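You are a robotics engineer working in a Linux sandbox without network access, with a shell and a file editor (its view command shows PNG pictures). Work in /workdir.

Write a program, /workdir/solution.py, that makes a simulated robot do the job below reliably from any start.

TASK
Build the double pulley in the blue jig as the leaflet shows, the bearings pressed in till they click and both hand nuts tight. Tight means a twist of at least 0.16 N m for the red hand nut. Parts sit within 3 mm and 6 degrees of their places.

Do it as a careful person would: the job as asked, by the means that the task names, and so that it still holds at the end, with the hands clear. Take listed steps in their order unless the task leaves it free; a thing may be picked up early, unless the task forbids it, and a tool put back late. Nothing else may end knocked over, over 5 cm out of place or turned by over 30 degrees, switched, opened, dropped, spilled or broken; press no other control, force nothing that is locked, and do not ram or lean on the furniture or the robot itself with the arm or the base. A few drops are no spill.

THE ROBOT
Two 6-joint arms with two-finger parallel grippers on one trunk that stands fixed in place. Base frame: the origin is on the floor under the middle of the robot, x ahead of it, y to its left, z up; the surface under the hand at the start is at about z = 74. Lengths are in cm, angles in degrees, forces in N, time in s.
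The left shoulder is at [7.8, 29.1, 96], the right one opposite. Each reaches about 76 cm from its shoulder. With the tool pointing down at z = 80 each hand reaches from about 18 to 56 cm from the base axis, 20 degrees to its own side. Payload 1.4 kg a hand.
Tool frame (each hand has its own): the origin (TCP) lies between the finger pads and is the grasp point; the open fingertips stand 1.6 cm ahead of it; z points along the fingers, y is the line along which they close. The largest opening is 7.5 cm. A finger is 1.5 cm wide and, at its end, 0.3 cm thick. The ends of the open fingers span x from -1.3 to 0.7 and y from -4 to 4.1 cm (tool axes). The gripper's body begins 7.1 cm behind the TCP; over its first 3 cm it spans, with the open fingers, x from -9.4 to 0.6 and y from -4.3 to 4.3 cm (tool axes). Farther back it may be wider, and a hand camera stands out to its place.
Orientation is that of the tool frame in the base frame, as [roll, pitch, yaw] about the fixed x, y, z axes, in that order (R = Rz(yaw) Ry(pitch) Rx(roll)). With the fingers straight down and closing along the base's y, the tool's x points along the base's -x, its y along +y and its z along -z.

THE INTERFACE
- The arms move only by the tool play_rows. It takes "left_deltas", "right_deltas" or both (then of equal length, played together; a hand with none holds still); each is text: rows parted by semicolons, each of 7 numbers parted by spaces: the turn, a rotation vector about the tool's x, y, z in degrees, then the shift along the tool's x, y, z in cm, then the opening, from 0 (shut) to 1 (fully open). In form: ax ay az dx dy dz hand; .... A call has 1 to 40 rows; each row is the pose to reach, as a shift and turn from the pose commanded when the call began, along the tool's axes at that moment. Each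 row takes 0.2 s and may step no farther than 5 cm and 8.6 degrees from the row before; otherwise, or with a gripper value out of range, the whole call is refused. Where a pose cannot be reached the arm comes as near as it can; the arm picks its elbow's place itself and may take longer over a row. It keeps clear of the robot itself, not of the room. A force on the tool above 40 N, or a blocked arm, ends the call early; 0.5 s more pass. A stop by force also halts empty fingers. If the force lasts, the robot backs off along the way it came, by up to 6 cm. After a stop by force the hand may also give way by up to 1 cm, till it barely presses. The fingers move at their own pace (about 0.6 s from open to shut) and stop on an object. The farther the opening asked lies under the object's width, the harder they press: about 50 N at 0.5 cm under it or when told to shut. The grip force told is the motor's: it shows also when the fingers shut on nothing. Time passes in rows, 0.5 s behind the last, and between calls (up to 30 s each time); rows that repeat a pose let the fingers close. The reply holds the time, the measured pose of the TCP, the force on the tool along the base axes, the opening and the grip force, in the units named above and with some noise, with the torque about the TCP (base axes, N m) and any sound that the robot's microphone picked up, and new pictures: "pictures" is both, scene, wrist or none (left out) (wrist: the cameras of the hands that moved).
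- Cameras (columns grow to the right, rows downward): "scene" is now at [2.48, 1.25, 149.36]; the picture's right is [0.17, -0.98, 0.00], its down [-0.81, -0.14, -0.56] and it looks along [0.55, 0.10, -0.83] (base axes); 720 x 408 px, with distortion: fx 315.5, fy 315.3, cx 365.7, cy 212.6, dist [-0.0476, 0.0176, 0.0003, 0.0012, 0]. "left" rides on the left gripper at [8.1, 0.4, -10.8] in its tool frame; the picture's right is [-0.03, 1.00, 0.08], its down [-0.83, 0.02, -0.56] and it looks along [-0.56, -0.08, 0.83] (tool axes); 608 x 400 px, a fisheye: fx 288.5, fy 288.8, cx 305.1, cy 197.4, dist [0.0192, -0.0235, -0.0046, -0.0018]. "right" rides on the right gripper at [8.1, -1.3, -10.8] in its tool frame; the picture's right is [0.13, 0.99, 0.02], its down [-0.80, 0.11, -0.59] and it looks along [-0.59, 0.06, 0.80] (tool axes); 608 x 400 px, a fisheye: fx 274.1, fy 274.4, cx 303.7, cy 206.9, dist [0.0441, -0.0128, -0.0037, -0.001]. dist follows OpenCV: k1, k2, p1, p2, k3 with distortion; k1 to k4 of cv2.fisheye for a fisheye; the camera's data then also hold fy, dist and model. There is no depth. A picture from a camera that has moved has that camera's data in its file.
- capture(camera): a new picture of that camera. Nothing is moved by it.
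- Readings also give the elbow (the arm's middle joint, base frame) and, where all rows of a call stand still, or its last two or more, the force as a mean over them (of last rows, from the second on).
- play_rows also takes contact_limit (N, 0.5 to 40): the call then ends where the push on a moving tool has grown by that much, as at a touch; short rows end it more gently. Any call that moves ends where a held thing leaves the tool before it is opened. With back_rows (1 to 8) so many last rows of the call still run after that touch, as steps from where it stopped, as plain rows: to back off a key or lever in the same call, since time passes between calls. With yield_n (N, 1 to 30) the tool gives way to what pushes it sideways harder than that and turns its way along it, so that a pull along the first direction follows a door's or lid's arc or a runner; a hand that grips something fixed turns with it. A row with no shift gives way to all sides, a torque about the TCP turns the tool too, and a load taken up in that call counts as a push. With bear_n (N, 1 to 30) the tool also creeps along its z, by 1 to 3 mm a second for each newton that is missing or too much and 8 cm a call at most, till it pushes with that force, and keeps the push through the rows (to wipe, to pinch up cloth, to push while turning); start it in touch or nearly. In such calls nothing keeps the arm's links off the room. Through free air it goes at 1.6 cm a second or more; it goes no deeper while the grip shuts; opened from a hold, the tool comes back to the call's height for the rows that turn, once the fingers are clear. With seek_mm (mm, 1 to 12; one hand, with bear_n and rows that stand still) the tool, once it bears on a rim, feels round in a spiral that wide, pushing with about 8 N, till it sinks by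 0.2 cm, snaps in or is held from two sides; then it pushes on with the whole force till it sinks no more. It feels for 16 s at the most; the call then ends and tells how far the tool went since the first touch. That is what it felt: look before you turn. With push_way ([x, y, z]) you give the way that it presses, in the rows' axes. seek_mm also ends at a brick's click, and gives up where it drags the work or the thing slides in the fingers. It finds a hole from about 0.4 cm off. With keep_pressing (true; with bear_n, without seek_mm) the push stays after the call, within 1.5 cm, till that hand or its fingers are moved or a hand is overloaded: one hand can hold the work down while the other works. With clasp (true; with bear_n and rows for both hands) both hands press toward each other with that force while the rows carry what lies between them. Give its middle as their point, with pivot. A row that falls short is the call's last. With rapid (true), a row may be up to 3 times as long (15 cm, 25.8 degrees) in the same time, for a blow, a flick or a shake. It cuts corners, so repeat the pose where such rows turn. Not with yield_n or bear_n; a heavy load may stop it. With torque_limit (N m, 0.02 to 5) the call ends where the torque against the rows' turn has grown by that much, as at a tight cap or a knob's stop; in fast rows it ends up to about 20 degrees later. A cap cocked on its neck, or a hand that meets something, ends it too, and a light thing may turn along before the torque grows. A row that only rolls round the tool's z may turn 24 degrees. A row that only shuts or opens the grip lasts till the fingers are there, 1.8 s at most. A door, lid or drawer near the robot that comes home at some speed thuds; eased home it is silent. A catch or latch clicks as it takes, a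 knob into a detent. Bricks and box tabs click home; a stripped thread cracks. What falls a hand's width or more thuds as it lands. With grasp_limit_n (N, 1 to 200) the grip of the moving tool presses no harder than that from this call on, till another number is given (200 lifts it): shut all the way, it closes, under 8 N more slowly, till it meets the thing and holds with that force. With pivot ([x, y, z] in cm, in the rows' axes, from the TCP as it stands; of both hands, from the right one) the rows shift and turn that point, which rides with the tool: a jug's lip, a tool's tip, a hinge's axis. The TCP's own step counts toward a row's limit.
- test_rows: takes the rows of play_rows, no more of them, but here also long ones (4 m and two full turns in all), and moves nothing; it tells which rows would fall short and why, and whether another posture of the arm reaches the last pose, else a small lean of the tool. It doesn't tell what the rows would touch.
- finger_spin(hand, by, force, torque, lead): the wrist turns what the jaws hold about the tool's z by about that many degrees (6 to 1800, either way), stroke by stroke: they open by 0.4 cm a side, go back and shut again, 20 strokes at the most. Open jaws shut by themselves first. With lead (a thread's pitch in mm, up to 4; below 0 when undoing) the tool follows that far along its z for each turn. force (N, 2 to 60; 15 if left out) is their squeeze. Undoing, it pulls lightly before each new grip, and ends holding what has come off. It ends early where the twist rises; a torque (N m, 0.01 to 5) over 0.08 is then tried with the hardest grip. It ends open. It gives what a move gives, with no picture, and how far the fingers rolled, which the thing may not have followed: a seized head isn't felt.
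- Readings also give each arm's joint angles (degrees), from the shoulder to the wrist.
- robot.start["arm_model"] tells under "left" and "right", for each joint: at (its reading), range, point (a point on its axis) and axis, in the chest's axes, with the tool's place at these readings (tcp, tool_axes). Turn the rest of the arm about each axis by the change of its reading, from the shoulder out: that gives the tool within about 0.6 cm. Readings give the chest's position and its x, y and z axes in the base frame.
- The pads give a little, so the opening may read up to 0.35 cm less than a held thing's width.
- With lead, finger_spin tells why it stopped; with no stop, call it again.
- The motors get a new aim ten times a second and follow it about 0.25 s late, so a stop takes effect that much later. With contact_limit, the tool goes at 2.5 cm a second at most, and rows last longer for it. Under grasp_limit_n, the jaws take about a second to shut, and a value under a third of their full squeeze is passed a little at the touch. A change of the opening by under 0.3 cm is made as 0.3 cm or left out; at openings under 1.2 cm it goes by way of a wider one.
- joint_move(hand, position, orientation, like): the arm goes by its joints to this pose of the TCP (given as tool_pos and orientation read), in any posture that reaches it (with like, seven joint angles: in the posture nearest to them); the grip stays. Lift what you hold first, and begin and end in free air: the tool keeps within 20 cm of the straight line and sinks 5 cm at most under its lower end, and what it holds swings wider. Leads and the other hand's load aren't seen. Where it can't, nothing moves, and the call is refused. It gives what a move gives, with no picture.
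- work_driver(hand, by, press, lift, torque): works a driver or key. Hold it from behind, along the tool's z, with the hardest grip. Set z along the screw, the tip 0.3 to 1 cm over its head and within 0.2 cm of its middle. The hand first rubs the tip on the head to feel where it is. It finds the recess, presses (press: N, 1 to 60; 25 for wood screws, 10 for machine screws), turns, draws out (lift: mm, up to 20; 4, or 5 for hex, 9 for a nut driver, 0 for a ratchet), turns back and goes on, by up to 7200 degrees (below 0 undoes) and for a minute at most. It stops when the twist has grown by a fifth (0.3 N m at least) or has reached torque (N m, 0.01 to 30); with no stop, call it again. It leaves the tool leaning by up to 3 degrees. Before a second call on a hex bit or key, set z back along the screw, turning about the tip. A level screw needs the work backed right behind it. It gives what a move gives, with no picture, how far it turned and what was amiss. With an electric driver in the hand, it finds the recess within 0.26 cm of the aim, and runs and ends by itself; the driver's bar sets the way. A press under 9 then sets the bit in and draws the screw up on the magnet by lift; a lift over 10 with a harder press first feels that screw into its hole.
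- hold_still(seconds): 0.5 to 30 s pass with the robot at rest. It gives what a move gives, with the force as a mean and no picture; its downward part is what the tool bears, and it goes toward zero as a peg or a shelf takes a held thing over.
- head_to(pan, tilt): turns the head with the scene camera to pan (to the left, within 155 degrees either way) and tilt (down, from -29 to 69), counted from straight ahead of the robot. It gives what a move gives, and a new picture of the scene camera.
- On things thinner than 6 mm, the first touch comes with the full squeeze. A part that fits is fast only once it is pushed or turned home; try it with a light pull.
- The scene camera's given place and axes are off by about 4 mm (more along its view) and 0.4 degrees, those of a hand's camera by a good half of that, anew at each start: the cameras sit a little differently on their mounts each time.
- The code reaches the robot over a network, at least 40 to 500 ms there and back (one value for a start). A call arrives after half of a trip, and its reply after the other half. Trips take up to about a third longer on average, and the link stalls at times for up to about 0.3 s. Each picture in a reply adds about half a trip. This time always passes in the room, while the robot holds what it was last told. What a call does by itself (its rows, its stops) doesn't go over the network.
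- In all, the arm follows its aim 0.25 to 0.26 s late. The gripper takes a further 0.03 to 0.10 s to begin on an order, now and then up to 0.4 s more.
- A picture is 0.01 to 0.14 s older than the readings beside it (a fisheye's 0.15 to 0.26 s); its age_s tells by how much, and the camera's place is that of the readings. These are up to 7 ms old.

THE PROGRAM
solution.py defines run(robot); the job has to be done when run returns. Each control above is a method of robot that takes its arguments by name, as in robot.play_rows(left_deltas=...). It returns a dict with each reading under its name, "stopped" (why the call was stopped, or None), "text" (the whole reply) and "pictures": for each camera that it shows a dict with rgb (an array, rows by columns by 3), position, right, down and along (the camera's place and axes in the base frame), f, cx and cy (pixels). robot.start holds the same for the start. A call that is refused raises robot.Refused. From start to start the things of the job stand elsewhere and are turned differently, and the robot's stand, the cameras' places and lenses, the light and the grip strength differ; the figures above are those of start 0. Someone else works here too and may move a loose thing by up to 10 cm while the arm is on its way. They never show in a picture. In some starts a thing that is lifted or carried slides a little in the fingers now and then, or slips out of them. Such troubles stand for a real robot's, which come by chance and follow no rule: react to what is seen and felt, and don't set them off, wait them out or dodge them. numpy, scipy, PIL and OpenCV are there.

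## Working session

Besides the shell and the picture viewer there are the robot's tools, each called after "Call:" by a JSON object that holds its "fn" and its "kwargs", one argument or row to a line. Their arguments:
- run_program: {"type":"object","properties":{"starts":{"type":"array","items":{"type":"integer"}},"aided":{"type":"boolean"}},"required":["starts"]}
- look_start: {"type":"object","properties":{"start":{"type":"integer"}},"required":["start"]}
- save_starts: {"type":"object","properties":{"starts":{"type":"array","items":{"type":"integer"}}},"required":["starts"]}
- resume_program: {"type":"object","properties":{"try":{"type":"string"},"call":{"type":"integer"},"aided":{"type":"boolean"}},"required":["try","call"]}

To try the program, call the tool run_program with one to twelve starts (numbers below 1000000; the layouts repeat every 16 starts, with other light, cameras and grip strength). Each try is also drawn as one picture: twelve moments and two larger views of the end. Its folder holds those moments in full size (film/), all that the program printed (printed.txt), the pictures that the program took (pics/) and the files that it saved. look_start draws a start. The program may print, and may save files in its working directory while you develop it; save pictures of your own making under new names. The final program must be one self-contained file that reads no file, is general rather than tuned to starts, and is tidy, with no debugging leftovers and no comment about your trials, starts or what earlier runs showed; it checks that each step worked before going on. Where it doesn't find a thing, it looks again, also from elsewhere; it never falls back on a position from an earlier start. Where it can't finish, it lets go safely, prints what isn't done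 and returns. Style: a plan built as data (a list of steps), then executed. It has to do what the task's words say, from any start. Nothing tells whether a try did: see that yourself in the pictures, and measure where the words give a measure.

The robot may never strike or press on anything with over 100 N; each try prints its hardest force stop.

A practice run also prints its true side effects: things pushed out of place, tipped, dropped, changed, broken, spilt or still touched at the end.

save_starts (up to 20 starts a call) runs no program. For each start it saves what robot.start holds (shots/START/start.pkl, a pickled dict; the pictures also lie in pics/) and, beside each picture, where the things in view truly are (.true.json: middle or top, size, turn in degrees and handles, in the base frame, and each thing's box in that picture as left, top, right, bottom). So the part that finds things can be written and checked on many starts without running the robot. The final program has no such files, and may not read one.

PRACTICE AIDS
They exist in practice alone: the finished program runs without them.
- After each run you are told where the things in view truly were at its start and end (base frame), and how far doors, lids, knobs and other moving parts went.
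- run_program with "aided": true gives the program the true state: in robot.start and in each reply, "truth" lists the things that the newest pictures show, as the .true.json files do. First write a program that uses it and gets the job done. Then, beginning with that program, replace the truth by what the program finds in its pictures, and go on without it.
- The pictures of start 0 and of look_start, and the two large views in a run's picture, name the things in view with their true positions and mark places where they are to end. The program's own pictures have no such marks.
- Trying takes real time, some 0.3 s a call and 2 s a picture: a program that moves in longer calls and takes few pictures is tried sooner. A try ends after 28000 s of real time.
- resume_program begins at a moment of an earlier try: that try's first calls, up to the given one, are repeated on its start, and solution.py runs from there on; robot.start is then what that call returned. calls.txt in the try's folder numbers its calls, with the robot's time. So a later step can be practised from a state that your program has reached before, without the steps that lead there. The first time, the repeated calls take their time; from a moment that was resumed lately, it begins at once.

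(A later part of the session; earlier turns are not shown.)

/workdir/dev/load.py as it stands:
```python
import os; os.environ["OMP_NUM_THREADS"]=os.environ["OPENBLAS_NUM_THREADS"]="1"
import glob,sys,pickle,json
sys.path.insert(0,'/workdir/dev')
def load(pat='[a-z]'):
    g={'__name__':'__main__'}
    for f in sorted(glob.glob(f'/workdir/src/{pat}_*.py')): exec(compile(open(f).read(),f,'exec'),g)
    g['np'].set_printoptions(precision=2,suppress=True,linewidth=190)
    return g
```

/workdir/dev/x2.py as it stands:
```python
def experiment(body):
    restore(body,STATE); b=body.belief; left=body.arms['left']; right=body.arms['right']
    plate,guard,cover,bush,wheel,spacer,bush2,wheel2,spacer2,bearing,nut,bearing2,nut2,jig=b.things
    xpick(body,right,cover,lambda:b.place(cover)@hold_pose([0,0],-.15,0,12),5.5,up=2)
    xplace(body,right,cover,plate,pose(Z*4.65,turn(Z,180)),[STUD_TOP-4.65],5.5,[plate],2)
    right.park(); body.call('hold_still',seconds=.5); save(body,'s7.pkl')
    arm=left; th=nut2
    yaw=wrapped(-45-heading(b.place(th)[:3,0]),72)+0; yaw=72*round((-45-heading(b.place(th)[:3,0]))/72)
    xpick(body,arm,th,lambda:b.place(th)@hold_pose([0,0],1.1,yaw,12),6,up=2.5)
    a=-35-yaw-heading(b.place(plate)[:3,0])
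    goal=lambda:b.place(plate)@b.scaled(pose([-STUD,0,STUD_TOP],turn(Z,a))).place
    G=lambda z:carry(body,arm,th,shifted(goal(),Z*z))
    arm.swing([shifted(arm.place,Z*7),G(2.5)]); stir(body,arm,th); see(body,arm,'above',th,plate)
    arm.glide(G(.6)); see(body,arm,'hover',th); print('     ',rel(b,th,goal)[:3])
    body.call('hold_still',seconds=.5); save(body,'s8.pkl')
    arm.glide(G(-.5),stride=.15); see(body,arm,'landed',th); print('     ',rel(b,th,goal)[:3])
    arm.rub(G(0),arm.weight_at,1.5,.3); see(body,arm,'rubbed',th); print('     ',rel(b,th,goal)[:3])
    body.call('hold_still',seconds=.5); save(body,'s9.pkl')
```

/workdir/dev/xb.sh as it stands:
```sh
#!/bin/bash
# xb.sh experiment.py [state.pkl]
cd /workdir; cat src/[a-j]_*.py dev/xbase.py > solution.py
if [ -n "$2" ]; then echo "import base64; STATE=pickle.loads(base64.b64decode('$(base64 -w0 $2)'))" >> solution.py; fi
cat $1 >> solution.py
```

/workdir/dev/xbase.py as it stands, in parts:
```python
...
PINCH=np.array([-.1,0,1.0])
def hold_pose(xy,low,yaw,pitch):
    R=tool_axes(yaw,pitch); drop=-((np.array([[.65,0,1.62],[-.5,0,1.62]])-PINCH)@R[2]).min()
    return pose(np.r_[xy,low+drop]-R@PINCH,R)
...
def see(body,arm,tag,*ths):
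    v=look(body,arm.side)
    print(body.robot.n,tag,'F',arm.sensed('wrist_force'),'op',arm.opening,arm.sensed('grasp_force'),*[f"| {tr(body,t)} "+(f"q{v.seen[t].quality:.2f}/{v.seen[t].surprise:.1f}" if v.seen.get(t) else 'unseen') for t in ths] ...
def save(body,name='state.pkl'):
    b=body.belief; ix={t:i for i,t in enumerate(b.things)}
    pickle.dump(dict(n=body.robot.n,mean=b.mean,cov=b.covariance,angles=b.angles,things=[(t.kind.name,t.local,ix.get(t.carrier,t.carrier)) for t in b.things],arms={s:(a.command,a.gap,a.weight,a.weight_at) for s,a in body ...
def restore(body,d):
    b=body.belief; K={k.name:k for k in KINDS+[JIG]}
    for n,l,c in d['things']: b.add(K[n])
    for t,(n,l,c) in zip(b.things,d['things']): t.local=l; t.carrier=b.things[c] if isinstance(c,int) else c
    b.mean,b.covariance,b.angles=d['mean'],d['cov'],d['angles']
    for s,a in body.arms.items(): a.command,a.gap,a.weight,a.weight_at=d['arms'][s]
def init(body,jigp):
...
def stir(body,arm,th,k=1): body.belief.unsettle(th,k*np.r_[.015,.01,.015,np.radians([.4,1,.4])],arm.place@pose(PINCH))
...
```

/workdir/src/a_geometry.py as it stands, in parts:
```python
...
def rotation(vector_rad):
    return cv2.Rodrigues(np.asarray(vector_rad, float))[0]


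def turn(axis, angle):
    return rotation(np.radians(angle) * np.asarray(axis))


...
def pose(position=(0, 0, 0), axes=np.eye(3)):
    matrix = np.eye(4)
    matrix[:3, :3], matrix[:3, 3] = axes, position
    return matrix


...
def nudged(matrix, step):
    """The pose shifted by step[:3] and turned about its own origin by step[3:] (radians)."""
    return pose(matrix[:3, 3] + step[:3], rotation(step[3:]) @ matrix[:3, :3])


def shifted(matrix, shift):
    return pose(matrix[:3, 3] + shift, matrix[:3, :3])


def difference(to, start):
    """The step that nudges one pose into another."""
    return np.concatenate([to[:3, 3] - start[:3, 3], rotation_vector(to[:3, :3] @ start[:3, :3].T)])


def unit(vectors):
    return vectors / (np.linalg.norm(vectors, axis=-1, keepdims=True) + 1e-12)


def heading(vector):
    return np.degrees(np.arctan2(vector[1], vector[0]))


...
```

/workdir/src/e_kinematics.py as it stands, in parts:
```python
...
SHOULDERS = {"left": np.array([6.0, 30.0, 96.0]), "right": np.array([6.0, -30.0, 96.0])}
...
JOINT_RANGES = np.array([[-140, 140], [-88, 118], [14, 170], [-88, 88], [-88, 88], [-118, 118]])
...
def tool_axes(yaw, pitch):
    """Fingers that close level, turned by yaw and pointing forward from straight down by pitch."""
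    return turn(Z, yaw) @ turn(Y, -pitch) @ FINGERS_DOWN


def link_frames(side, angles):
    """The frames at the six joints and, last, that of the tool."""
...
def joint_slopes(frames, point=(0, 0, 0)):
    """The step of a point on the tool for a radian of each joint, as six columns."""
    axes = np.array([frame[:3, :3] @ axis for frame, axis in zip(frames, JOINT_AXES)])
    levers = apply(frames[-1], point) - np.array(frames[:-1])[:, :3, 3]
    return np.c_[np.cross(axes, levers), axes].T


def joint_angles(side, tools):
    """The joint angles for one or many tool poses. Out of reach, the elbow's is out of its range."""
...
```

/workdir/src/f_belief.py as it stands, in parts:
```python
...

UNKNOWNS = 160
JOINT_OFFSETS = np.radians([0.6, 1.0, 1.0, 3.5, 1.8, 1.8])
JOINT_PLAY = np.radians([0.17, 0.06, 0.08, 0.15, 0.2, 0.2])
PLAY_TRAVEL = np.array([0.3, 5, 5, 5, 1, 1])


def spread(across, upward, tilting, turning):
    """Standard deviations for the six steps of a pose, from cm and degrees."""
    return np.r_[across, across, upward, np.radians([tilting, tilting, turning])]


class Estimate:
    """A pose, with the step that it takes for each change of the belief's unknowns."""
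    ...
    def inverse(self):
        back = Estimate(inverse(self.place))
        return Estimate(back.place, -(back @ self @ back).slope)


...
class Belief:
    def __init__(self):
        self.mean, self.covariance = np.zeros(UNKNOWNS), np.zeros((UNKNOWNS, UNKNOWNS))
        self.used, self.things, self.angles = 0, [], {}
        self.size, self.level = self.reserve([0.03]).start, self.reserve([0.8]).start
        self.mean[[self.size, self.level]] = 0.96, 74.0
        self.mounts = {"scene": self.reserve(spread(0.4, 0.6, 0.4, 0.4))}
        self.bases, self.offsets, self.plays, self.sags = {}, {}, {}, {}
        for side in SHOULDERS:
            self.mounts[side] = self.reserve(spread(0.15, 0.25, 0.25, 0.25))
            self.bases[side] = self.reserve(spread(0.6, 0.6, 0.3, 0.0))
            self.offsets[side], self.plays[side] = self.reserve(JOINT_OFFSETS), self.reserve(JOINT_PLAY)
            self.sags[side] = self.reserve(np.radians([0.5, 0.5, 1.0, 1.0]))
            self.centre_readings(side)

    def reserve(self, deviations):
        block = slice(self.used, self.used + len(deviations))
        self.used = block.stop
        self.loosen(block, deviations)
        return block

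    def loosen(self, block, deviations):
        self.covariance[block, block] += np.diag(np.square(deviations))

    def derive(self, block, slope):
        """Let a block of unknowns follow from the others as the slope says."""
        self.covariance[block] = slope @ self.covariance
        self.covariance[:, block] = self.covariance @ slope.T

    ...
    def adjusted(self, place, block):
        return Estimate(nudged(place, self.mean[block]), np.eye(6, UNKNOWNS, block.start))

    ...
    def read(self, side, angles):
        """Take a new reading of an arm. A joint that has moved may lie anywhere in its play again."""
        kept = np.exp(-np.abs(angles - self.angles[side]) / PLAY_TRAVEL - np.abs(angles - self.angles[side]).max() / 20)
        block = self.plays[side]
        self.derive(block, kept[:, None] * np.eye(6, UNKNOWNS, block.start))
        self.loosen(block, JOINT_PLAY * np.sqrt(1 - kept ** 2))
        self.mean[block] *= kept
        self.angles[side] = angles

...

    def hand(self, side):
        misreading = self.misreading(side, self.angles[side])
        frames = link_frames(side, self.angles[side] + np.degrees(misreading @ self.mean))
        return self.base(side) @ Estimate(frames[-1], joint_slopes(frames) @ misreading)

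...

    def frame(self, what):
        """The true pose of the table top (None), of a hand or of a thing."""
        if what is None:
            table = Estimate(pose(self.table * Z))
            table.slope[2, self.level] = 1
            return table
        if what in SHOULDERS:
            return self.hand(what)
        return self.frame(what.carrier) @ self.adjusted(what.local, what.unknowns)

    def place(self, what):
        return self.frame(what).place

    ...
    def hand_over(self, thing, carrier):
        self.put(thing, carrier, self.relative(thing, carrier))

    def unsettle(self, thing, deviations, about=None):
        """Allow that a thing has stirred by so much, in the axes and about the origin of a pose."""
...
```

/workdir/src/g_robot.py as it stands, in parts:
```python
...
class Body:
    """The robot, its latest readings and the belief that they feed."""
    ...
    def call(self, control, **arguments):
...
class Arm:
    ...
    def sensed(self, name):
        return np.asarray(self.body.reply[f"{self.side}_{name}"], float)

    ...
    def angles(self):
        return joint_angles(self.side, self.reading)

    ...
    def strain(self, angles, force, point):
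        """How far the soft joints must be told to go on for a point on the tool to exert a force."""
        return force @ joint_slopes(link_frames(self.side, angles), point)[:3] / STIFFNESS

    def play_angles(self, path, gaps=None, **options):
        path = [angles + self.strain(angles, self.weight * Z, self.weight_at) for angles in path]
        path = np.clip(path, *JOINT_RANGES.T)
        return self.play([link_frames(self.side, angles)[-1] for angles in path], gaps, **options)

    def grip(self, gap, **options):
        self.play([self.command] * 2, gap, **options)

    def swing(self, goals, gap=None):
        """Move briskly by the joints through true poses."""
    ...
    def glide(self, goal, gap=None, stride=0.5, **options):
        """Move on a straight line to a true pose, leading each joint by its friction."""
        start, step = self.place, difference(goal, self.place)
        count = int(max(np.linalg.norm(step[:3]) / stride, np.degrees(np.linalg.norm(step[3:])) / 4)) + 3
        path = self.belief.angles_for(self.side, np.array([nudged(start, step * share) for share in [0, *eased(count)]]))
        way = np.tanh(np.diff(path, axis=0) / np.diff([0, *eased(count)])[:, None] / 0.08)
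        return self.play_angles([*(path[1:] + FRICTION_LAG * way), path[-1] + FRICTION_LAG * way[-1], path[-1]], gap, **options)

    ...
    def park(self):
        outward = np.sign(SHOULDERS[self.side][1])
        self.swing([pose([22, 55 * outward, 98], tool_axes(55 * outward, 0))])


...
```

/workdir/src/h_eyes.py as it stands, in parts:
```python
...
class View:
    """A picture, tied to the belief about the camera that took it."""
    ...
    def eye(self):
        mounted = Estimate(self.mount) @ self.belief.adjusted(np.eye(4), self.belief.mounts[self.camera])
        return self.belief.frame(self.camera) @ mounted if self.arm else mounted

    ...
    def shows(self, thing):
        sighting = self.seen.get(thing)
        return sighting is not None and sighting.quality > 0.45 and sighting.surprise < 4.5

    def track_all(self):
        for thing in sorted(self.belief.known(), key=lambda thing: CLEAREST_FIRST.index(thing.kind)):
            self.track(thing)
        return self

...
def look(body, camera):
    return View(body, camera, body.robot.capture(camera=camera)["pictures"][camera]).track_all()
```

```bash
cd /workdir && cat > dev/x3.py <<'EOF'
def experiment(body):
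    restore(body,STATE); b=body.belief
    for side,az in (('right',40),('left',-32)):
        arm=body.arms[side]; s=np.sign(az)
        for yaw,pitch,r in [(0,18,48),(0,10,48),(0,4,48),(0,4,44),(0,18,52),(0,18,54.5),(25,18,50),(50,18,50),(50,12,48),(50,12,50.5),(50,12,51.5),(80,12,48),(80,0,48),(50,12,48),(0,18,48),(-30,18,48),(-60,12,48),(-60,12,51),(0,18,48)]:
            T=pose(SHOULDERS[side]+turn(Z,az)@[r,0,-10],tool_axes(az+s*yaw,pitch)); arm.swing([T],7.5); body.call('hold_still',seconds=.5); body.robot.capture(camera=side)
        arm.park()
EOF
dev/xb.sh dev/x3.py runs/017_start6/s6.pkl
```

```text
(no output)
```

Call:
{"fn": "resume_program", "kwargs": {
  "try": "017_start6",
  "call": 302,
  "aided": true
}}

```text
start 6: the program ran to its end; ended at 750 s after 116 calls; force stops 0; side effects: none; picture: runs/020_start6/film.png
truly, at the start (base frame, cm): studded side plate middle [54.4, 37.4, 76.4], turned -11.0 degrees; orange cable guard middle [33.5, 27.5, 75.3], turned -29.0 degrees; drilled side plate middle [51.9, -21.8, 74.6], turned -65.0 degrees; brass bush middle [46.6, 24.8, 74.3], turned -55.0 degrees; black pulley wheel middle [37.9, 35.9, 74.3], turned -4.0 degrees; white spacer middle [45.1, 19.1, 73.7], turned 48.0 degrees; brass bush middle [31.6, 13.5, 74.3], turned 45.0 degrees; black pulley wheel middle [39.2, -21.2, 74.3], turned 107.0 degrees; white spacer middle [36.8, -9.8, 73.7], turned -110.0 degrees; ball bearing middle [53.0, 8.4, 73.7], turned -149.0 degrees; red hand nut middle [32.4, -31.1, 74.4], turned -173.0 degrees; ball bearing middle [30.9, 8.7, 73.7], turned -105.0 degrees; red hand nut middle [33.0, 0.2, 74.4], turned 67.0 degrees; plate rest middle [52.2, -22.1, 73.8], turned -92.0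 degrees
truly, at the end (base frame, cm): studded side plate middle [45.5, 4.6, 78.3], turned -89.0 degrees; orange cable guard middle [45.5, 4.7, 77.6], turned -89.0 degrees; drilled side plate middle [51.9, -21.8, 74.6], turned -65.0 degrees; black pulley wheel middle [45.4, 9.1, 77.4], turned -59.0 degrees; white spacer middle [45.4, 9.1, 79.2], turned 37.0 degrees; black pulley wheel middle [45.5, 0.2, 77.4], turned 142.0 degrees; white spacer middle [45.6, 0.1, 79.2], turned -110.0 degrees; ball bearing middle [45.5, 0.2, 78.2], turned -159.0 degrees; red hand nut middle [32.4, -31.1, 74.4], turned -173.0 degrees; ball bearing middle [45.4, 9.1, 78.2], turned -89.0 degrees; red hand nut middle [33.0, 0.2, 74.4], turned 67.0 degrees; yellow weight plate middle [31.6, 85.9, 76.9], turned 1.0 degrees
```

```bash
cd /workdir/dev && cat > t4.py <<'EOF'
from load import load; import pickle,copy; g=load(); exec(open('xbase.py').read(),g); globals().update(g)
L=pickle.load(open('../runs/020_start6/log.pkl','rb')); S=pickle.load(open('../runs/017_start6/s6.pkl','rb'))
class R: start=L[0][2]
out=[]
for i,(n,k,r) in enumerate(L):
    if n!='capture': continue
    side=k['camera']; R.start=L[i-1][2]; body=Body(R); restore(body,copy.deepcopy(S)); b=body.belief; arm=body.arms[side]; b.read(side,arm.angles)
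    h0=arm.place; b.loosen(b.plays[side],np.radians([.7,.5,.5,1,1,1])); b.loosen(b.bases[side],spread(.4,.4,0,0))
    v=View(body,side,r['pictures'][side]).track_all(); A=turn(Z,arm.angles[0]); d=difference(arm.place,h0); e=difference(arm.place,arm.reading)
    print(side[0],arm.angles.round().astype(int),'vs belief',d[:3]@A,np.degrees(d[3:])@A,'vs read',e[:3]@A,np.degrees(e[3:])@A,sum(v.shows(t) for t in b.things)); out.append((side,arm.angles,arm.reading,arm.place))
pickle.dump(out,open('t4.pkl','wb'))
EOF
python3 t4.py
```

```text
r [38 47 67 53 -2 -3] vs belief [ 0.01 -0.08  0.00] [-0.10 -0.28 -0.12] vs read [ 0.34  1.10  0.46] [-1.45 -4.39 -1.75] 9
r [38 57 47 70 -2 -3] vs belief [ 0.24 -0.16 -0.10] [-0.13 -0.42 -0.04] vs read [ 0.47  1.02  0.10] [-1.71 -4.45 -1.49] 11
r [38 73 17 86 -2 -3] vs belief [ 1.33 -0.43  0.07] [ 0.12 -0.26 -0.16] vs read [ 1.46  0.75  0.18] [-1.51 -4.27 -1.56] 7
r [38 53 55 72 -2 -3] vs belief [ 0.06  0.02 -0.07] [-0.43 -0.72 -0.25] vs read [ 0.28  1.18 -0.03] [-2.19 -4.71 -1.51] 9
r [38 60 42 64 -2 -3] vs belief [ 0.33 -0.26 -0.16] [-0.23 -0.39 -0.08] vs read [ 0.58  0.95  0.27] [-1.56 -4.48 -1.71] 9
r [38 73 17 81 -2 -2] vs belief [ 1.25 -1.02 -0.42] [ 0.22 -0.04 -0.16] vs read [ 1.41  0.19 -0.15] [-1.25 -4.08 -1.71] 6
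r [ 38  54  53  61 -10 -27] vs belief [ 0.01  0.02  0.01] [-0.05 -0.33 -0.14] vs read [ 0.23  1.16  0.41] [-1.53 -4.21 -1.73] 10
r [ 37  57  47  69 -16 -52] vs belief [ 0.25 -0.08 -0.11] [ 0.49 -0.28  0.22] vs read [ 0.39  1.00  0.23] [-1.18 -3.95 -1.25] 10
r [ 39  55  51  70 -12 -52] vs belief [ 0.11 -0.07 -0.05] [ 0.49 -0.38  0.11] vs read [ 0.29  1.05  0.21] [-1.25 -4.14 -1.27] 10
r [ 39  70  22  85 -11 -52] vs belief [ 1.16 -0.99 -0.42] [ 0.42 -0.06 -0.20] vs read [ 1.25  0.15 -0.17] [-1.33 -3.82 -1.59] 10
r [ 39  74  14  88 -11 -52] vs belief [ 1.35 -0.86 -0.25] [ 0.44 -0.04 -0.17] vs read [ 1.40  0.28  0.02] [-1.29 -3.80 -1.56] 10
r [ 39  57  47  78 -14 -82] vs belief [ 0.26 -0.23 -0.08] [ 0.37 -0.39 -0.05] vs read [ 0.39  0.83  0.16] [-1.57 -4.04 -1.24] 10
r [ 43  61  41  82  -2 -78] vs belief [ 0.40 -0.33 -0.20] [ 0.28 -0.41  0.01] vs read [ 0.59  0.89  0.06] [-1.58 -4.34 -1.15] 9
r [ 39  56  50  71 -11 -52] vs belief [ 0.16  0.06 -0.07] [ 0.37 -0.34  0.36] vs read [ 0.34  1.19  0.19] [-1.37 -4.11 -1.01] 10
r [38 48 66 54 -3 -3] vs belief [-0.03  0.14 -0.04] [-0.15 -0.41  0.21] vs read [ 0.30  1.33  0.40] [-1.50 -4.52 -1.41] 9
r [39 48 65 56  6 26] vs belief [ 0.04 -0.00 -0.02] [-0.35 -0.27 -0.09] vs read [ 0.43  1.21  0.43] [-1.65 -4.59 -1.64] 9
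r [37 55 50 72  8 55] vs belief [ 0.13  0.08 -0.05] [-0.16 -0.17  0.26] vs read [ 0.45  1.21  0.17] [-1.71 -4.44 -1.06] 9
r [37 73 16 87  8 56] vs belief [ 1.24 -0.89 -0.16] [ 0.19 -0.87  0.46] vs read [ 1.46  0.26  0.08] [-1.29 -5.15 -0.94] 6
r [38 47 67 53 -2 -3] vs belief [-0.02 -0.04 -0.03] [-0.21 -0.40 -0.06] vs read [ 0.31  1.14  0.44] [-1.56 -4.53 -1.69] 9
l [-32  40  77  42   1  -2] vs belief [ 0.02  0.17  0.02] [-0.10  0.05  0.12] vs read [-0.31  1.00 -0.40] [ 1.44  3.44 -0.56] 12
l [-32  48  62  56   1  -2] vs belief [ 0.02  0.12  0.03] [-0.05 -0.06  0.13] vs read [-0.33  0.95 -0.22] [ 1.43  3.33 -0.70] 12
l [-32  57  46  69   1  -1] vs belief [ 0.01  0.11 -0.01] [-0.02 -0.09  0.15] vs read [-0.32  0.94 -0.12] [ 1.38  3.29 -0.79] 12
l [-33  45  69  59   1  -2] vs belief [ 0.09  0.12 -0.06] [-0.07  0.02  0.10] vs read [-0.25  0.98 -0.13] [ 1.32  3.38 -0.87] 11
l [-32  51  57  50   1  -2] vs belief [ 0.01  0.06 -0.06] [-0.09  0.02 -0.00] vs read [-0.32  0.87 -0.50] [ 1.45  3.43 -0.69] 8
l [-32  60  40  58   1  -1] vs belief [-0.25  0.05 -0.07] [-0.07 -0.02  0.07] vs read [-0.58  0.85 -0.53] [ 1.47  3.41 -0.61] 8
l [-32  47  66  48   9  23] vs belief [-0.01 -0.09 -0.06] [-0.07  0.02 -0.11] vs read [-0.32  0.77 -0.47] [ 1.58  3.29 -0.79] 11
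l [-32  48  62  54  15  48] vs belief [-0.02 -0.14  0.01] [-0.18 -0.22 -0.01] vs read [-0.31  0.72 -0.38] [ 1.54  2.97 -0.73] 10
l [-33  48  64  57  11  47] vs belief [ 0.04  0.09 -0.05] [-0.32 -0.12  0.11] vs read [-0.27  0.98 -0.30] [ 1.29  3.13 -0.74] 11
l [-33  55  50  64  11  47] vs belief [-0.05  0.06 -0.03] [-0.29 -0.35  0.09] vs read [-0.35  0.93 -0.32] [ 1.33  2.91 -0.75] 11
l [-33  59  42  67  11  47] vs belief [-0.15  0.00 -0.08] [-0.32 -0.16  0.11] vs read [-0.45  0.87 -0.37] [ 1.30  3.11 -0.73] 10
l [-34  49  62  64  13  77] vs belief [-0.02  0.01 -0.03] [-0.07 -0.41  0.04] vs read [-0.32  0.89 -0.25] [ 1.51  2.80 -0.92] 11
l [-38  52  56  68   2  73] vs belief [ 0.02  0.10 -0.04] [-0.36 -0.45  0.15] vs read [-0.29  0.99 -0.15] [ 1.03  2.94 -0.87] 10
l [-34  48  64  58  10  47] vs belief [ 0.03 -0.12 -0.07] [-0.20 -0.17 -0.17] vs read [-0.28  0.77 -0.31] [ 1.41  3.09 -1.03] 11
l [-33  41  76  42   1  -1] vs belief [ 0.00 -0.07 -0.03] [-0.15  0.13 -0.16] vs read [-0.33  0.77 -0.44] [ 1.40  3.51 -0.85] 12
l [-33  41  75  45  -8 -31] vs belief [-0.06  0.07  0.03] [ 0.10 -0.27  0.09] vs read [-0.43  0.86 -0.37] [ 1.47  3.24 -0.67] 9
l [-32  47  64  59  -9 -60] vs belief [-0.02 -0.07  0.01] [ 0.05 -0.23 -0.29] vs read [-0.42  0.67 -0.27] [ 1.30  3.27 -1.22] 10
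l [-32  57  45  68  -9 -60] vs belief [-0.09 -0.12  0.04] [ 0.16 -0.34 -0.22] vs read [-0.48  0.61 -0.27] [ 1.41  3.19 -1.13] 10
l [-32  41  77  42   1  -2] vs belief [ 0.00  0.08 -0.03] [-0.05  0.04  0.07] vs read [-0.33  0.91 -0.44] [ 1.48  3.42 -0.62] 12
```

```bash
cd /workdir/dev && cat > t5.py <<'EOF'
from load import load; import pickle; globals().update(load())
from scipy.optimize import least_squares
D=pickle.load(open('t4.pkl','rb'))
def model(side,q,p,mode):
    off,c,cap,lam=p[:6],p[6:9],p[9],p[10]; qq=q+off; qt=qq.copy()
    for it in range(12 if 'true' in mode else 1):
        J=joint_slopes(link_frames(side,qt if 'read' not in mode else q)); W=np.r_[.01,.01,.01,1,1,1][:,None]; Jw=J*W
        l=lam if 'damp' in mode else 1e-6
        d=np.degrees(Jw.T@np.linalg.solve(Jw@Jw.T+l*l*np.eye(6),np.r_[c*.01,0,0,0]))
        if 'max' in mode: d*=min(1,cap/np.abs(d).max())
        if 'norm' in mode: d*=min(1,cap/np.linalg.norm(d))
        qt=qq+d if it==0 and 'true' not in mode else .5*qt+.5*(qq+d)
    return nudged(link_frames(side,qt)[-1],np.r_[p[11:14],0,0,0])
for side in ('right','left'):
  for mode in ('read max','read norm','true max','true norm','true max damp','read max damp'):
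    def res(p):
        r=[]
        for s,q,rd,tr in D:
            if s==side: d=difference(model(side,q,p,mode),tr); A=turn(Z,q[0]); r.append(np.r_[d[:3]@A/[.05,.1,.05],np.degrees(d[3:])/.25])
        return np.r_[np.ravel(r),p[:6]/[.5,1,1,4,2,2],p[6:9]/2,(p[9]-9)/5,(p[10]-.01)/.05,p[11:14]/.2]
    f=least_squares(res,np.r_[0,0,0,-4 if side=='right' else 3,0,0,-2 if side=='right' else 1.5,0,0,9,.01,0,0,0],loss='soft_l1',max_nfev=25)
    print(side,mode.ljust(14),round(f.cost,1),f.x)
EOF
time python3 t5.py
```

```text
right read max       48.9 [ 0.28  0.21 -0.3  -4.27  1.81  1.49 -1.6  -0.04  0.27  7.67  0.01 -0.44  0.16  0.05]
right read norm      48.9 [ 0.31  0.21 -0.3  -4.27  1.81  1.52 -1.61 -0.05  0.27  9.63  0.01 -0.42  0.15  0.05]
right true max       48.4 [ 0.23  0.65 -0.97 -4.06  1.74  1.45 -1.95 -0.12  0.27  8.22  0.01 -0.34  0.04  0.02]
right true norm      48.5 [ 0.28  0.6  -0.83 -4.15  1.75  1.51 -1.93 -0.11  0.28 10.16  0.01 -0.31  0.    0.03]
right true max damp  45.9 [ 0.02  0.91 -0.9  -4.4   1.71  1.26 -2.35  0.12  0.54  8.18  0.02 -0.15 -0.17 -0.04]
right read max damp  58.1 [ 0.03  0.43  0.09 -4.85  1.81  1.25 -1.93  0.3   0.61  7.53  0.01 -0.26 -0.03  0.05]
left read max       23.1 [-0.02  0.18  0.5   2.59 -1.23  1.07  1.14 -0.25  0.2   8.85  0.01  0.03  0.06 -0.04]
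left read norm      23.5 [-0.02  0.34  0.12  2.81 -1.23  1.06  1.01 -0.14  0.15  9.19  0.01  0.1   0.   -0.03]
left true max       24.1 [ 0.04  0.76 -0.68  3.2  -1.19  1.12  0.84 -0.15  0.1   8.02  0.01  0.05  0.1  -0.04]
left true norm      24.1 [ 0.04  0.75 -0.67  3.2  -1.19  1.12  0.83 -0.14  0.1   9.55  0.01  0.06  0.09 -0.04]
left true max damp  22.9 [-0.05  0.28  0.15  2.87 -1.21  1.03  1.15 -0.15  0.1   8.83  0.02 -0.01  0.04 -0.04]
left read max damp  23.2 [-0.02  0.19  0.48  2.6  -1.23  1.07  1.14 -0.24  0.2   8.88  0.    0.03  0.05 -0.04]
real	0m39.602s
user	0m39.532s
sys	0m0.048s
```

```bash
cd /workdir/dev && cat > t6.py <<'EOF'
from load import load; import pickle; globals().update(load())
from scipy.optimize import least_squares
D=pickle.load(open('t4.pkl','rb'))
def model(side,q,p):
    off,c,cap,k=p[:6],p[6:9],p[9],p[10]; F=link_frames(side,q+off)
    out=unit(F[3][:3,3]-F[1][:3,3])@c; bend=q[2]+off[2]-13.76-k*np.sign(out)
    s=np.clip(np.radians(cap)*25.8*np.sin(np.radians(bend)/2)/abs(out),0,1)
    return shifted(F[-1],s*c)
for side in ('right','left'):
    def res(p):
        r=[]
        for s,q,rd,tr in D:
            if s==side: d=difference(model(side,q,p),tr); A=turn(Z,q[0]); r.append(np.r_[d[:3]@A/[.05,.1,.05],np.degrees(d[3:])/.25])
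        return np.r_[np.ravel(r),p[:6]/[.5,1,1,4,2,2],p[6:9]/2,(p[9]-9)/5,(p[10]-4)/5]
    f=least_squares(res,np.r_[0,0,0,-4 if side=='right' else 3,0,0,-2 if side=='right' else 1.5,0,0,9,4],loss='soft_l1',max_nfev=45)
    print(side,round(f.cost,1),f.x); print(np.c_[[d[1][2] for d in D if d[0]==side],f.fun[:114].reshape(-1,6)[:,:3]*[.05,.1,.05]].T)
EOF
time python3 t6.py
```

```text
right 50.0 [ 0.35  0.46 -0.68 -4.16  1.76  1.56 -2.12 -0.04  0.31  7.96 11.68]
[[66.66 46.56 16.66 55.42 41.59 16.88 53.27 47.23 51.14 21.56 13.72 47.35 40.8  49.75 65.97 64.92 49.94 15.72 66.65]
 [-0.02  0.02 -0.04 -0.    0.06  0.01  0.02 -0.01 -0.01 -0.06  0.02 -0.02 -0.03 -0.02  0.02 -0.03  0.05  0.1   0.01]
 [ 0.08  0.01 -0.48 -0.02 -0.02  0.11  0.   -0.02  0.07  0.23 -0.12  0.13  0.08 -0.1  -0.14 -0.02 -0.19 -0.07  0.05]
 [-0.05  0.01 -0.33 -0.    0.06  0.17 -0.05  0.04 -0.    0.19 -0.03  0.01  0.09  0.01 -0.01 -0.02 -0.01 -0.1  -0.02]]
left 23.1 [ 0.01  0.52 -0.16  2.92 -1.2   1.09  1.01 -0.1   0.12  8.81  5.8 ]
[[76.71 61.65 45.92 68.51 57.17 39.99 66.47 62.25 63.84 49.73 41.83 62.15 56.41 63.7  76.46 74.8  63.81 45.45 76.51]
 [-0.01 -0.02 -0.04 -0.1  -0.01  0.03  0.02  0.04 -0.03  0.05  0.    0.03 -0.02 -0.02  0.    0.05 -0.    0.02 -0.  ]
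 [-0.11 -0.06 -0.05 -0.08  0.02 -0.06  0.12  0.14 -0.09 -0.05 -0.06 -0.04 -0.08  0.12  0.13  0.03  0.18  0.23 -0.02]
 [-0.03 -0.06 -0.04  0.03  0.04  0.01  0.04 -0.03  0.02  0.    0.02  0.    0.02  0.04  0.02 -0.04 -0.04 -0.08  0.02]]
real	0m0.790s
user	0m0.763s
sys	0m0.024s
```

```bash
cd /workdir && python3 - <<'EOF'
s=open('src/f_belief.py').read()
s=s.replace('''JOINT_PLAY = np.radians([0.17, 0.06, 0.08, 0.15, 0.2, 0.2])
PLAY_TRAVEL = np.array([0.3, 5, 5, 5, 1, 1])
''','''# What a move changes at random: the six joints' play, and how much of the base's shift has faded.
PLAY = np.r_[np.radians([0.17, 0.06, 0.08, 0.15, 0.2, 0.2]), 0.1]
PLAY_JOINT, PLAY_TRAVEL = [0, 1, 2, 3, 4, 5, 2], np.array([0.3, 5, 5, 5, 1, 1, 20])
''').replace('UNKNOWNS = 160','UNKNOWNS = 150')
s=s.replace("self.reserve(JOINT_PLAY)","self.reserve(PLAY)")
s=s.replace('''        kept = np.exp(-np.abs(angles - self.angles[side]) / PLAY_TRAVEL - np.abs(angles - self.angles[side]).max() / 20)
        block = self.plays[side]
        self.derive(block, kept[:, None] * np.eye(6, UNKNOWNS, block.start))
        self.loosen(block, JOINT_PLAY * np.sqrt(1 - kept ** 2))
''','''        travel, block = np.abs(angles - self.angles[side]), self.plays[side]
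        kept = np.exp(-travel[PLAY_JOINT] / PLAY_TRAVEL - travel.max() / 20)
        self.derive(block, kept[:, None] * np.eye(len(PLAY), UNKNOWNS, block.start))
        self.loosen(block, PLAY * np.sqrt(1 - kept ** 2))
''')
a=s.index("    def hand(self, side):"); b=s.index("    def frame(self, what):")
s=s[:a]+'''    def shift_share(self, side, angles):
        """The readings are shifted as if the arm's base were, but less so when the elbow is nearly straight.
        This is the share of the shift that is left; over 1 all of it is."""
        swing, shoulder, elbow = np.radians(np.moveaxis(angles, -1, 0)[:3])
        bend = elbow - np.radians(JOINT_RANGES[2, 0])
        lean = shoulder + bend / 2
        outward = np.stack([np.cos(swing) * np.sin(lean), np.sin(swing) * np.sin(lean), np.cos(lean)], axis=-1)
        stretch = outward @ self.mean[self.bases[side]][:3]
        return np.maximum(3.7 * np.sin(bend / 2 - 0.08 * np.sign(stretch)), 0) / (np.abs(stretch) + 1e-6)

    def hand(self, side):
        misreading = self.misreading(side, self.angles[side])
        angles = self.angles[side] + np.degrees(misreading @ self.mean)
        frames, share = link_frames(side, angles), self.shift_share(side, angles)
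        base, fade = self.adjusted(np.eye(4), self.bases[side]), self.plays[side].stop - 1
        fading = np.clip(2.5 - 2 * share, 0, 2) * base.place[:3, 3]
        base.place[:3, 3] = SHOULDERS[side] + min(share, 1) * base.place[:3, 3] + fading * self.mean[fade]
        base.slope[:3] *= min(share, 1)
        base.slope[:3, fade] = fading
        return base @ Estimate(shifted(frames[-1], -SHOULDERS[side]), joint_slopes(frames) @ misreading)

    def angles_for(self, side, tools):
        """The joint readings at which the tool is truly at one or many poses."""
        shift, lean = self.mean[self.bases[side]].reshape(2, 3)
        tools = pose(SHOULDERS[side], rotation(-lean)) @ pose(-SHOULDERS[side]) @ tools
        angles, positions = joint_angles(side, tools), tools[..., :3, 3].copy()
        for _ in range(4):
            share = self.shift_share(side, angles)
            share = np.minimum(share, 1) + np.clip(2.5 - 2 * share, 0, 2) * self.mean[self.plays[side]][-1]
            tools[..., :3, 3] = positions - np.multiply.outer(share, shift)
            angles = joint_angles(side, tools)
        sagging = np.sin(np.radians(np.concatenate([np.cumsum(angles[..., 1:4], axis=-1), angles[..., 4:5]], axis=-1)))
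        angles[..., 1:5] -= sagging * np.degrees(self.mean[self.sags[side]])
        return angles - np.degrees(self.mean[self.offsets[side]] + self.mean[self.plays[side]][:6])

'''+s[b:]
open('src/f_belief.py','w').write(s)
s=open('dev/xbase.py').read()
s=s.replace("""    b.mean,b.covariance,b.angles=d['mean'],d['cov'],d['angles']
""","""    b.angles=d['angles']
    if len(d['mean'])==160:
        ix=[i for i in range(b.used) if i not in [p.stop-1 for p in b.plays.values()]]; n=len(ix); b.mean[ix]=d['mean'][:n]; b.covariance[np.ix_(ix,ix)]=d['cov'][:n,:n]
    else: b.mean,b.covariance=d['mean'],d['cov']
""").replace("""def hold_pose(xy,low,yaw,pitch):
    R=tool_axes(yaw,pitch);""","""def hold_pose(xy,low,yaw,pitch,roll=0):
    R=turn(Z,yaw)@turn(X,roll)@tool_axes(0,pitch);""")
open('dev/xbase.py','w').write(s)
EOF
cd dev; python3 - <<'EOF'
from load import load; import pickle,copy; g=load(); exec(open('xbase.py').read(),g); globals().update(g)
L=pickle.load(open('../runs/020_start6/log.pkl','rb')); S=pickle.load(open('../runs/017_start6/s6.pkl','rb'))
class R: start=L[0][2]
body=Body(R); restore(body,S); b=body.belief; print(b.used)
for s,q,rd,tr in pickle.load(open('t4.pkl','rb'))[:13]:
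    b.read(s,q); print(q[2].round(),difference(tr,b.place(s))[:3],b.angles_for(s,b.place(s))-q)
for p in (12,20):
  for r in (-8,0,8): print(p,r,b.angles_for('right',pose([45.5,4.7,84])@hold_pose([0,0],0,91,p,r)),b.angles_for('right',pose([52,-22,74.4])@hold_pose([0,0],0,-65,p,r)))
EOF
```

```text
150
67.0 [ 0.06 -0.05  0.00] [-0.00  0.00 -0.01  0.04  0.02 -0.00]
47.0 [ 0.05  0.02 -0.06] [ 0.00 -0.01  0.01  0.03  0.02  0.00]
17.0 [-0.28  0.52  0.34] [ 0.09 -2.55  5.09 -2.52  0.03  0.09]
55.0 [ 0.04  0.05 -0.06] [-0.00  0.00 -0.01  0.05  0.02 -0.00]
42.0 [-0.04  0.02 -0.08] [ 0.01 -0.05  0.09 -0.00  0.02  0.01]
17.0 [ 0.02  0.02 -0.15] [ 0.10 -2.59  5.18 -2.56  0.04  0.10]
53.0 [-0.00  0.02  0.01] [-0.00  0.00 -0.01  0.05  0.02 -0.00]
47.0 [ 0.02  0.10 -0.07] [ 0.00 -0.01  0.01  0.03  0.02  0.00]
51.0 [ 0.11  0.01 -0.05] [ 0.00  0.00 -0.01  0.04  0.02  0.00]
22.0 [ 0.16 -0.01 -0.18] [ 0.26 -3.19  6.22 -3.04  0.06  0.26]
14.0 [-0.14  0.23  0.05] [-0.01 -0.44  0.88 -0.41  0.02 -0.01]
47.0 [ 0.17 -0.01 -0.05] [ 0.00 -0.01  0.01  0.03  0.02  0.00]
41.0 [ 0.15  0.04 -0.14] [ 0.01 -0.05  0.07  0.01  0.02  0.01]
12 -8 [42.00 61.20 40.30 68.73 -5.64 -50.57] [ 9.42 68.01 48.40 72.08 12.10 72.91]
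12 0 [41.21 73.66 12.39 90.16 -10.99 -50.37] [ 8.52 58.93 66.18 55.57  9.92 71.96]
12 8 [39.74 74.44  1.35 106.75 -16.26 -51.45] [ 7.61 51.85 80.90 40.23  7.51 71.34]
20 -8 [39.51 53.67 55.14 56.58 -12.54 -52.33] [12.17 65.80 52.92 68.56 19.74 75.16]
20 0 [38.32 62.87 36.49 72.21 -17.67 -52.14] [11.38 57.22 69.70 52.38 17.92 74.34]
20 8 [37.48 73.98 10.34 93.59 -22.63 -52.19] [10.64 50.17 84.34 36.94 15.91 73.87]
```

```bash
cd /workdir && python3 - <<'EOF'
s=open('src/f_belief.py').read()
s=s.replace('''        sagging = np.sin''','''        angles -= np.degrees(self.mean[self.offsets[side]] + self.mean[self.plays[side]][:6])
        sagging = np.sin''').replace('''        return angles - np.degrees(self.mean[self.offsets[side]] + self.mean[self.plays[side]][:6])
''','''        return angles
''')
open('src/f_belief.py','w').write(s)
EOF
sed -i 's/hold_pose(\[0,0\],-.15,0,12)/hold_pose([0,0],-.4,0,15,-8)/' dev/x2.py; dev/xb.sh dev/x2.py runs/017_start6/s6.pkl
```

```text
(no output)
```

Call:
{"fn": "resume_program", "kwargs": {
  "try": "017_start6",
  "call": 302,
  "aided": true
}}

```text
start 6: the program ran to its end; ended at 685 s after 52 calls; force stops 0; side effects: pb knob1 is still touched; picture: runs/021_start6/film.png
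truly, at the start (base frame, cm): studded side plate middle [54.4, 37.4, 76.4], turned -11.0 degrees; orange cable guard middle [33.5, 27.5, 75.3], turned -29.0 degrees; drilled side plate middle [51.9, -21.8, 74.6], turned -65.0 degrees; brass bush middle [46.6, 24.8, 74.3], turned -55.0 degrees; black pulley wheel middle [37.9, 35.9, 74.3], turned -4.0 degrees; white spacer middle [45.1, 19.1, 73.7], turned 48.0 degrees; brass bush middle [31.6, 13.5, 74.3], turned 45.0 degrees; black pulley wheel middle [39.2, -21.2, 74.3], turned 107.0 degrees; white spacer middle [36.8, -9.8, 73.7], turned -110.0 degrees; ball bearing middle [53.0, 8.4, 73.7], turned -149.0 degrees; red hand nut middle [32.4, -31.1, 74.4], turned -173.0 degrees; ball bearing middle [30.9, 8.7, 73.7], turned -105.0 degrees; red hand nut middle [33.0, 0.2, 74.4], turned 67.0 degrees; plate rest middle [52.2, -22.1, 73.8], turned -92.0 degrees
truly, at the end (base frame, cm): studded side plate middle [45.5, 4.6, 78.3], turned -89.0 degrees; orange cable guard middle [45.5, 4.6, 77.6], turned -88.0 degrees; drilled side plate middle [45.4, 4.5, 79.9], turned 91.0 degrees; black pulley wheel middle [45.4, 9.1, 77.4], turned -59.0 degrees; black pulley wheel middle [45.5, 0.2, 77.4], turned 142.0 degrees; red hand nut middle [32.4, -31.1, 74.4], turned -173.0 degrees; red hand nut middle [45.4, 9.2, 82.2], turned 109.0 degrees; leaflet middle [72.0, 3.9, 86.0], turned -99.0 degrees; plate rest middle [51.9, -22.2, 73.8], turned -90.0 degrees
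4.6, 81.8] y91 t1 q0.63/3.2
      [-0.21 -0.08  0.16] [-0.44  0.53  0.20]
21  landed F [-1.50 -1.40 -0.50] op 4.19 57.0 | drilled plate [45.38  4.72 81.67] y90.8 t0.2 true [45.4, 4.7, 81.7] y91 t0 q0.63/1.7
      [-0.12  0.03 -0.02]
23  rubbed F [ 1.00  1.50 -1.70] op 4.19 57.2 | drilled plate [45.49  4.57 81.05] y90.8 t0.2 true [45.5, 4.5, 81.0] y91 t0 q0.67/1.7
      [-0.02 -0.10 -0.64]
25 down F [-3.20 -3.90 -2.90] op 4.19 56.9 | drilled plate [45.44  4.54 80.02] y90.7 t0.4 true [45.5, 4.5, 80.0] y91 t0 q0.72/2.7
      [-0.06 -0.12  0.09]
27 released F [ 0.90  1.60 -0.40] op 5.49 0.1 | drilled plate [45.46  4.56 79.90] y90.6 t0.5 true [45.5, 4.5, 79.9] y91 t0 q0.72/0.9
      [-0.03 -0.09 -0.03]
29 left F [-7.30 -7.10 -1.30] op 5.49 0.1 | drilled plate [45.46  4.55 79.91] y90.6 t0.5 true [45.5, 4.5, 79.9] y91 t0 q0.74/1.2 | studded plate [45.51  4.65 78.36] y-89.0 t0.3 true [45.5, 4.6, 78.3] y-89 t0 q0.66/1.1
      [-0.04 -0.09 -0.03]
saved s7.pkl at call 32
34 over F [ 0.30 -0.20  1.10] op 5.98 0.0 | hand nut [32.90  0.12 74.47] y66.5 t0.0 true [33.0, 0.2, 74.4] y67 t0 q0.74/0.7
36 near F [-1.30  0.10 -1.20] op 5.98 0.0 | hand nut [32.90  0.12 74.47] y66.5 t0.0 true [33.0, 0.2, 74.4] y67 t0 q0.72/1.2
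38 down F [ 0.20  1.70 -0.20] op 5.98 0.1 | hand nut [32.90  0.12 74.47] y66.5 t0.0 true [33.0, 0.2, 74.4] y67 t0 q0.66/1.3
   err [-0.15  0.13  0.01] [ 0.28  0.25 -0.26]
40 shut F [-0.30  0.10  0.30] op 3.82 56.5 | hand nut [32.81  0.06 74.47] y66.1 t0.2 true [32.9, 0.2, 74.5] y66 t0 q0.60/0.9
   lift err [-0.09  0.16 -0.18  0.05  0.01  0.01] per N [ 0.00 -0.28 -0.18 -0.14  0.01  0.00]
42 lifted F [-1.20  1.70  0.60] op 3.82 57.1 | hand nut [32.83  0.06 79.44] y66.0 t0.7 true [32.9, 0.2, 79.4] y66 t0 q0.60/1.5
   in hand [ 0.22  0.03  2.90]
44 above F [-1.20  1.10  0.00] op 3.82 57.1 | hand nut [45.10  8.74 85.29] y108.0 t0.4 true [45.1, 8.8, 85.2] y108 t1 q0.62/1.6 | studded plate [45.51  4.64 78.36] y-89.1 t0.3 true [45.5, 4.6, 78.3] y-89 t0 q0.46/0.8
46 hover F [-3.40  1.70 -1.00] op 3.82 56.9 | hand nut [45.23  9.08 83.13] y108.9 t0.3 true [45.2, 9.2, 83.0] y109 t1 q0.61/2.6
      [-0.20 -0.02  0.47]
saved s8.pkl at call 47
49 landed F [-1.40  0.50  0.80] op 3.82 56.4 | hand nut [45.41  9.14 82.39] y108.6 t0.3 true [45.4, 9.2, 82.2] y109 t0 q0.60/3.1
      [-0.01  0.03 -0.26]
51 rubbed F [ 0.20  0.60  0.50] op 3.82 57.0 | hand nut [45.43  9.15 82.30] y109.0 t0.2 true [45.4, 9.2, 82.2] y109 t0 q0.60/2.7
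      [ 0.01  0.04 -0.35]
saved s9.pkl at call 52
```

```bash
cd /workdir && cat > dev/x4.py <<'EOF'
def experiment(body):
    restore(body,STATE); b=body.belief; arm=body.arms['left']
    plate,guard,cover,bush,wheel,spacer,bush2,wheel2,spacer2,bearing,nut,bearing2,th,jig=b.things
    def about(T,a): c=pose(b.place(th)[:3,3]); return c@pose(axes=turn(Z,a))@inverse(c)@T
    def spin(by,rate,push,**o):
        T=arm.place; n=int(abs(by)/rate)+1
        path=b.angles_for(arm.side,np.array([about(T,by*s) for s in np.linspace(0,1,n+1)[1:]]))
        return arm.play_angles([q+arm.strain(q,-push*Z,arm.weight_at) for q in path],**o)
    for i in range(30):
        yaw=heading(-arm.place[:3,0]); st=spin(-105-yaw,4,1.5,torque_limit=.2)
        print('M',arm.sensed('moment'),'yaw',round(heading(-arm.place[:3,0])),end=' '); stir(body,arm,th); see(body,arm,'turned',th)
        if st: print(body.reply['text']); break
        b.hand_over(th,plate); arm.weight=0; arm.play_angles([arm.angles]*2,5.5); b.unsettle(th,spread(.03,.03,.5,2))
        if i in (3,6,9,12): body.call('hold_still',seconds=.5); save(body,f'n{i}.pkl')
        spin(144,8,0); look(body,'left')
        k=72*round((39-heading(b.place(th)[:3,0]))/72)
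        arm.glide(pose(b.place(th)[:3,3],turn(Z,heading(b.place(th)[:3,0])))@hold_pose([0,0],1.1,k,12)); arm.grip(0); b.unsettle(th,spread(.03,.03,.5,2)); look(body,'left'); b.hand_over(th,arm.side)
    body.call('hold_still',seconds=.5); save(body,'s10.pkl')
EOF
dev/xb.sh dev/x4.py runs/021_start6/s9.pkl
```

```text
(no output)
```

Call:
{"fn": "resume_program", "kwargs": {
  "try": "021_start6",
  "call": 354,
  "aided": true
}}

```text
start 6: the program ran to its end; ended at 1075 s after 135 calls; force stops 0; side effects: pb knob1 is still touched; picture: runs/022_start6/film.png
truly, at the start (base frame, cm): studded side plate middle [54.4, 37.4, 76.4], turned -11.0 degrees; orange cable guard middle [33.5, 27.5, 75.3], turned -29.0 degrees; drilled side plate middle [51.9, -21.8, 74.6], turned -65.0 degrees; brass bush middle [46.6, 24.8, 74.3], turned -55.0 degrees; black pulley wheel middle [37.9, 35.9, 74.3], turned -4.0 degrees; white spacer middle [45.1, 19.1, 73.7], turned 48.0 degrees; brass bush middle [31.6, 13.5, 74.3], turned 45.0 degrees; black pulley wheel middle [39.2, -21.2, 74.3], turned 107.0 degrees; white spacer middle [36.8, -9.8, 73.7], turned -110.0 degrees; ball bearing middle [53.0, 8.4, 73.7], turned -149.0 degrees; red hand nut middle [32.4, -31.1, 74.4], turned -173.0 degrees; ball bearing middle [30.9, 8.7, 73.7], turned -105.0 degrees; red hand nut middle [33.0, 0.2, 74.4], turned 67.0 degrees; plate rest middle [52.2, -22.1, 73.8], turned -92.0 degrees
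truly, at the end (base frame, cm): studded side plate middle [45.6, 4.7, 78.3], turned -89.0 degrees; orange cable guard middle [45.6, 4.7, 77.6], turned -88.0 degrees; drilled side plate middle [45.6, 4.6, 79.9], turned 91.0 degrees; black pulley wheel middle [45.5, 9.2, 77.4], turned -59.0 degrees; black pulley wheel middle [45.7, 0.2, 77.4], turned 142.0 degrees; red hand nut middle [32.4, -31.1, 74.4], turned -173.0 degrees; red hand nut middle [45.5, 9.0, 81.3], turned -77.0 degrees; leaflet middle [72.0, 3.9, 86.0], turned -99.0 degrees; plate rest middle [51.9, -22.2, 73.8], turned -90.0 degrees
4
M [ 0.21  0.15  0.08] yaw -105 76 turned F [-0.10 -1.10  3.00] op 3.82 56.7 | hand nut [45.40  9.13 81.71] y-175.7 t0.1 true [45.3, 9.2, 81.7] y-175 t0 q0.55/3.9
saved n9.pkl at call 78
M [-0.08 -0.02  0.03] yaw -105 85 turned F [-2.20  2.30  0.70] op 3.82 57.0 | hand nut [45.47  9.22 81.70] y39.6 t0.6 true [45.6, 9.3, 81.6] y40 t0 q0.60/3.2
M [ 0.02  0.09  0.02] yaw -105 93 turned F [ 0.70 -1.20  0.80] op 3.82 57.0 | hand nut [45.45  9.16 81.62] y-104.4 t0.2 true [45.5, 9.0, 81.6] y-104 t0 q0.61/2.7
M [-0.03  0.17  0.05] yaw -104 101 turned F [ 3.40 -0.70  1.80] op 3.82 56.9 | hand nut [45.45  9.24 81.62] y112.0 t0.6 true [45.4, 9.3, 81.5] y113 t0 q0.59/2.6
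saved n12.pkl at call 103
M [ 0.16  0.17  0.06] yaw -105 110 turned F [-0.10 -0.70  1.90] op 3.82 56.8 | hand nut [45.44  9.14 81.49] y-32.7 t0.1 true [45.6, 9.1, 81.5] y-32 t0 q0.59/3.5
M [-0.01  0.05  0.01] yaw -105 118 turned F [-4.40  2.30  0.30] op 3.82 56.7 | hand nut [45.45  9.20 81.45] y-175.7 t0.3 true [45.3, 9.2, 81.4] y-175 t0 q0.61/3.4
M [ 0.17  0.11  0.07] yaw -105 126 turned F [ 0.40 -1.80  0.20] op 3.82 57.1 | hand nut [45.42  9.17 81.38] y39.8 t0.3 true [45.5, 9.3, 81.3] y40 t0 q0.62/2.7
   >> 133 play_rows stopped in row 32 (left hand): the torque grew by the amount asked; the commanded pose is now the measured one ['stopped in row 32 (left hand): the torque grew by the amount asked; the commanded pose is now the measured one']
M [ 0.05 -0.13  0.01] yaw -79 134 turned F [-3.30  0.00 -0.40] op 3.82 56.8 | hand nut [45.53  9.23 81.25] y-77.9 t0.4 true [45.5, 9.0, 81.3] y-77 t0 q0.58/5.3
clock: 1072.0
left_tool_pos: [45.39, 8.87, 82.92]
left_orientation: [178.5, 15.2, 101.5]
left_wrist_force: [-3.3, 0.0, -0.4]
left_moment: [0.05, -0.13, 0.01]
left_opening: 3.82
left_grasp_force: 56.8
left_joint angles: [28.5, 40.6, 0.0, 83.2, 45.1, 79.4, -48.8]
left_elbow: [22.89, 20.88, 116.0]
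right_tool_pos: [23.39, -53.39, 97.87]
right_orientation: [178.6, -4.1, 126.3]
right_wrist_force: [0.7, -1.2, 0.0]
right_moment: [-0.02, -0.02, 0.02]
right_opening: 5.49
right_grasp_force: 0.1
right_joint angles: [-54.1, 17.7, 0.0, 85.2, 81.1, 88.6, -0.4]
right_elbow: [11.91, -38.09, 121.2]
left joints allow a turn about the tool's z of: [70.0, -170.0]
chest position: [0.01, -0.01, 96.0]
chest axes: [[1.0, 0.0, 0.0], [0.0, 1.0, 0.0], [0.0, 0.0, 1.0]]
head pan, tilt: [0.0, 58.0]
stopped in row 32 (left hand): the torque grew by the amount asked; the commanded pose is now the measured one
saved s10.pkl at call 135
```

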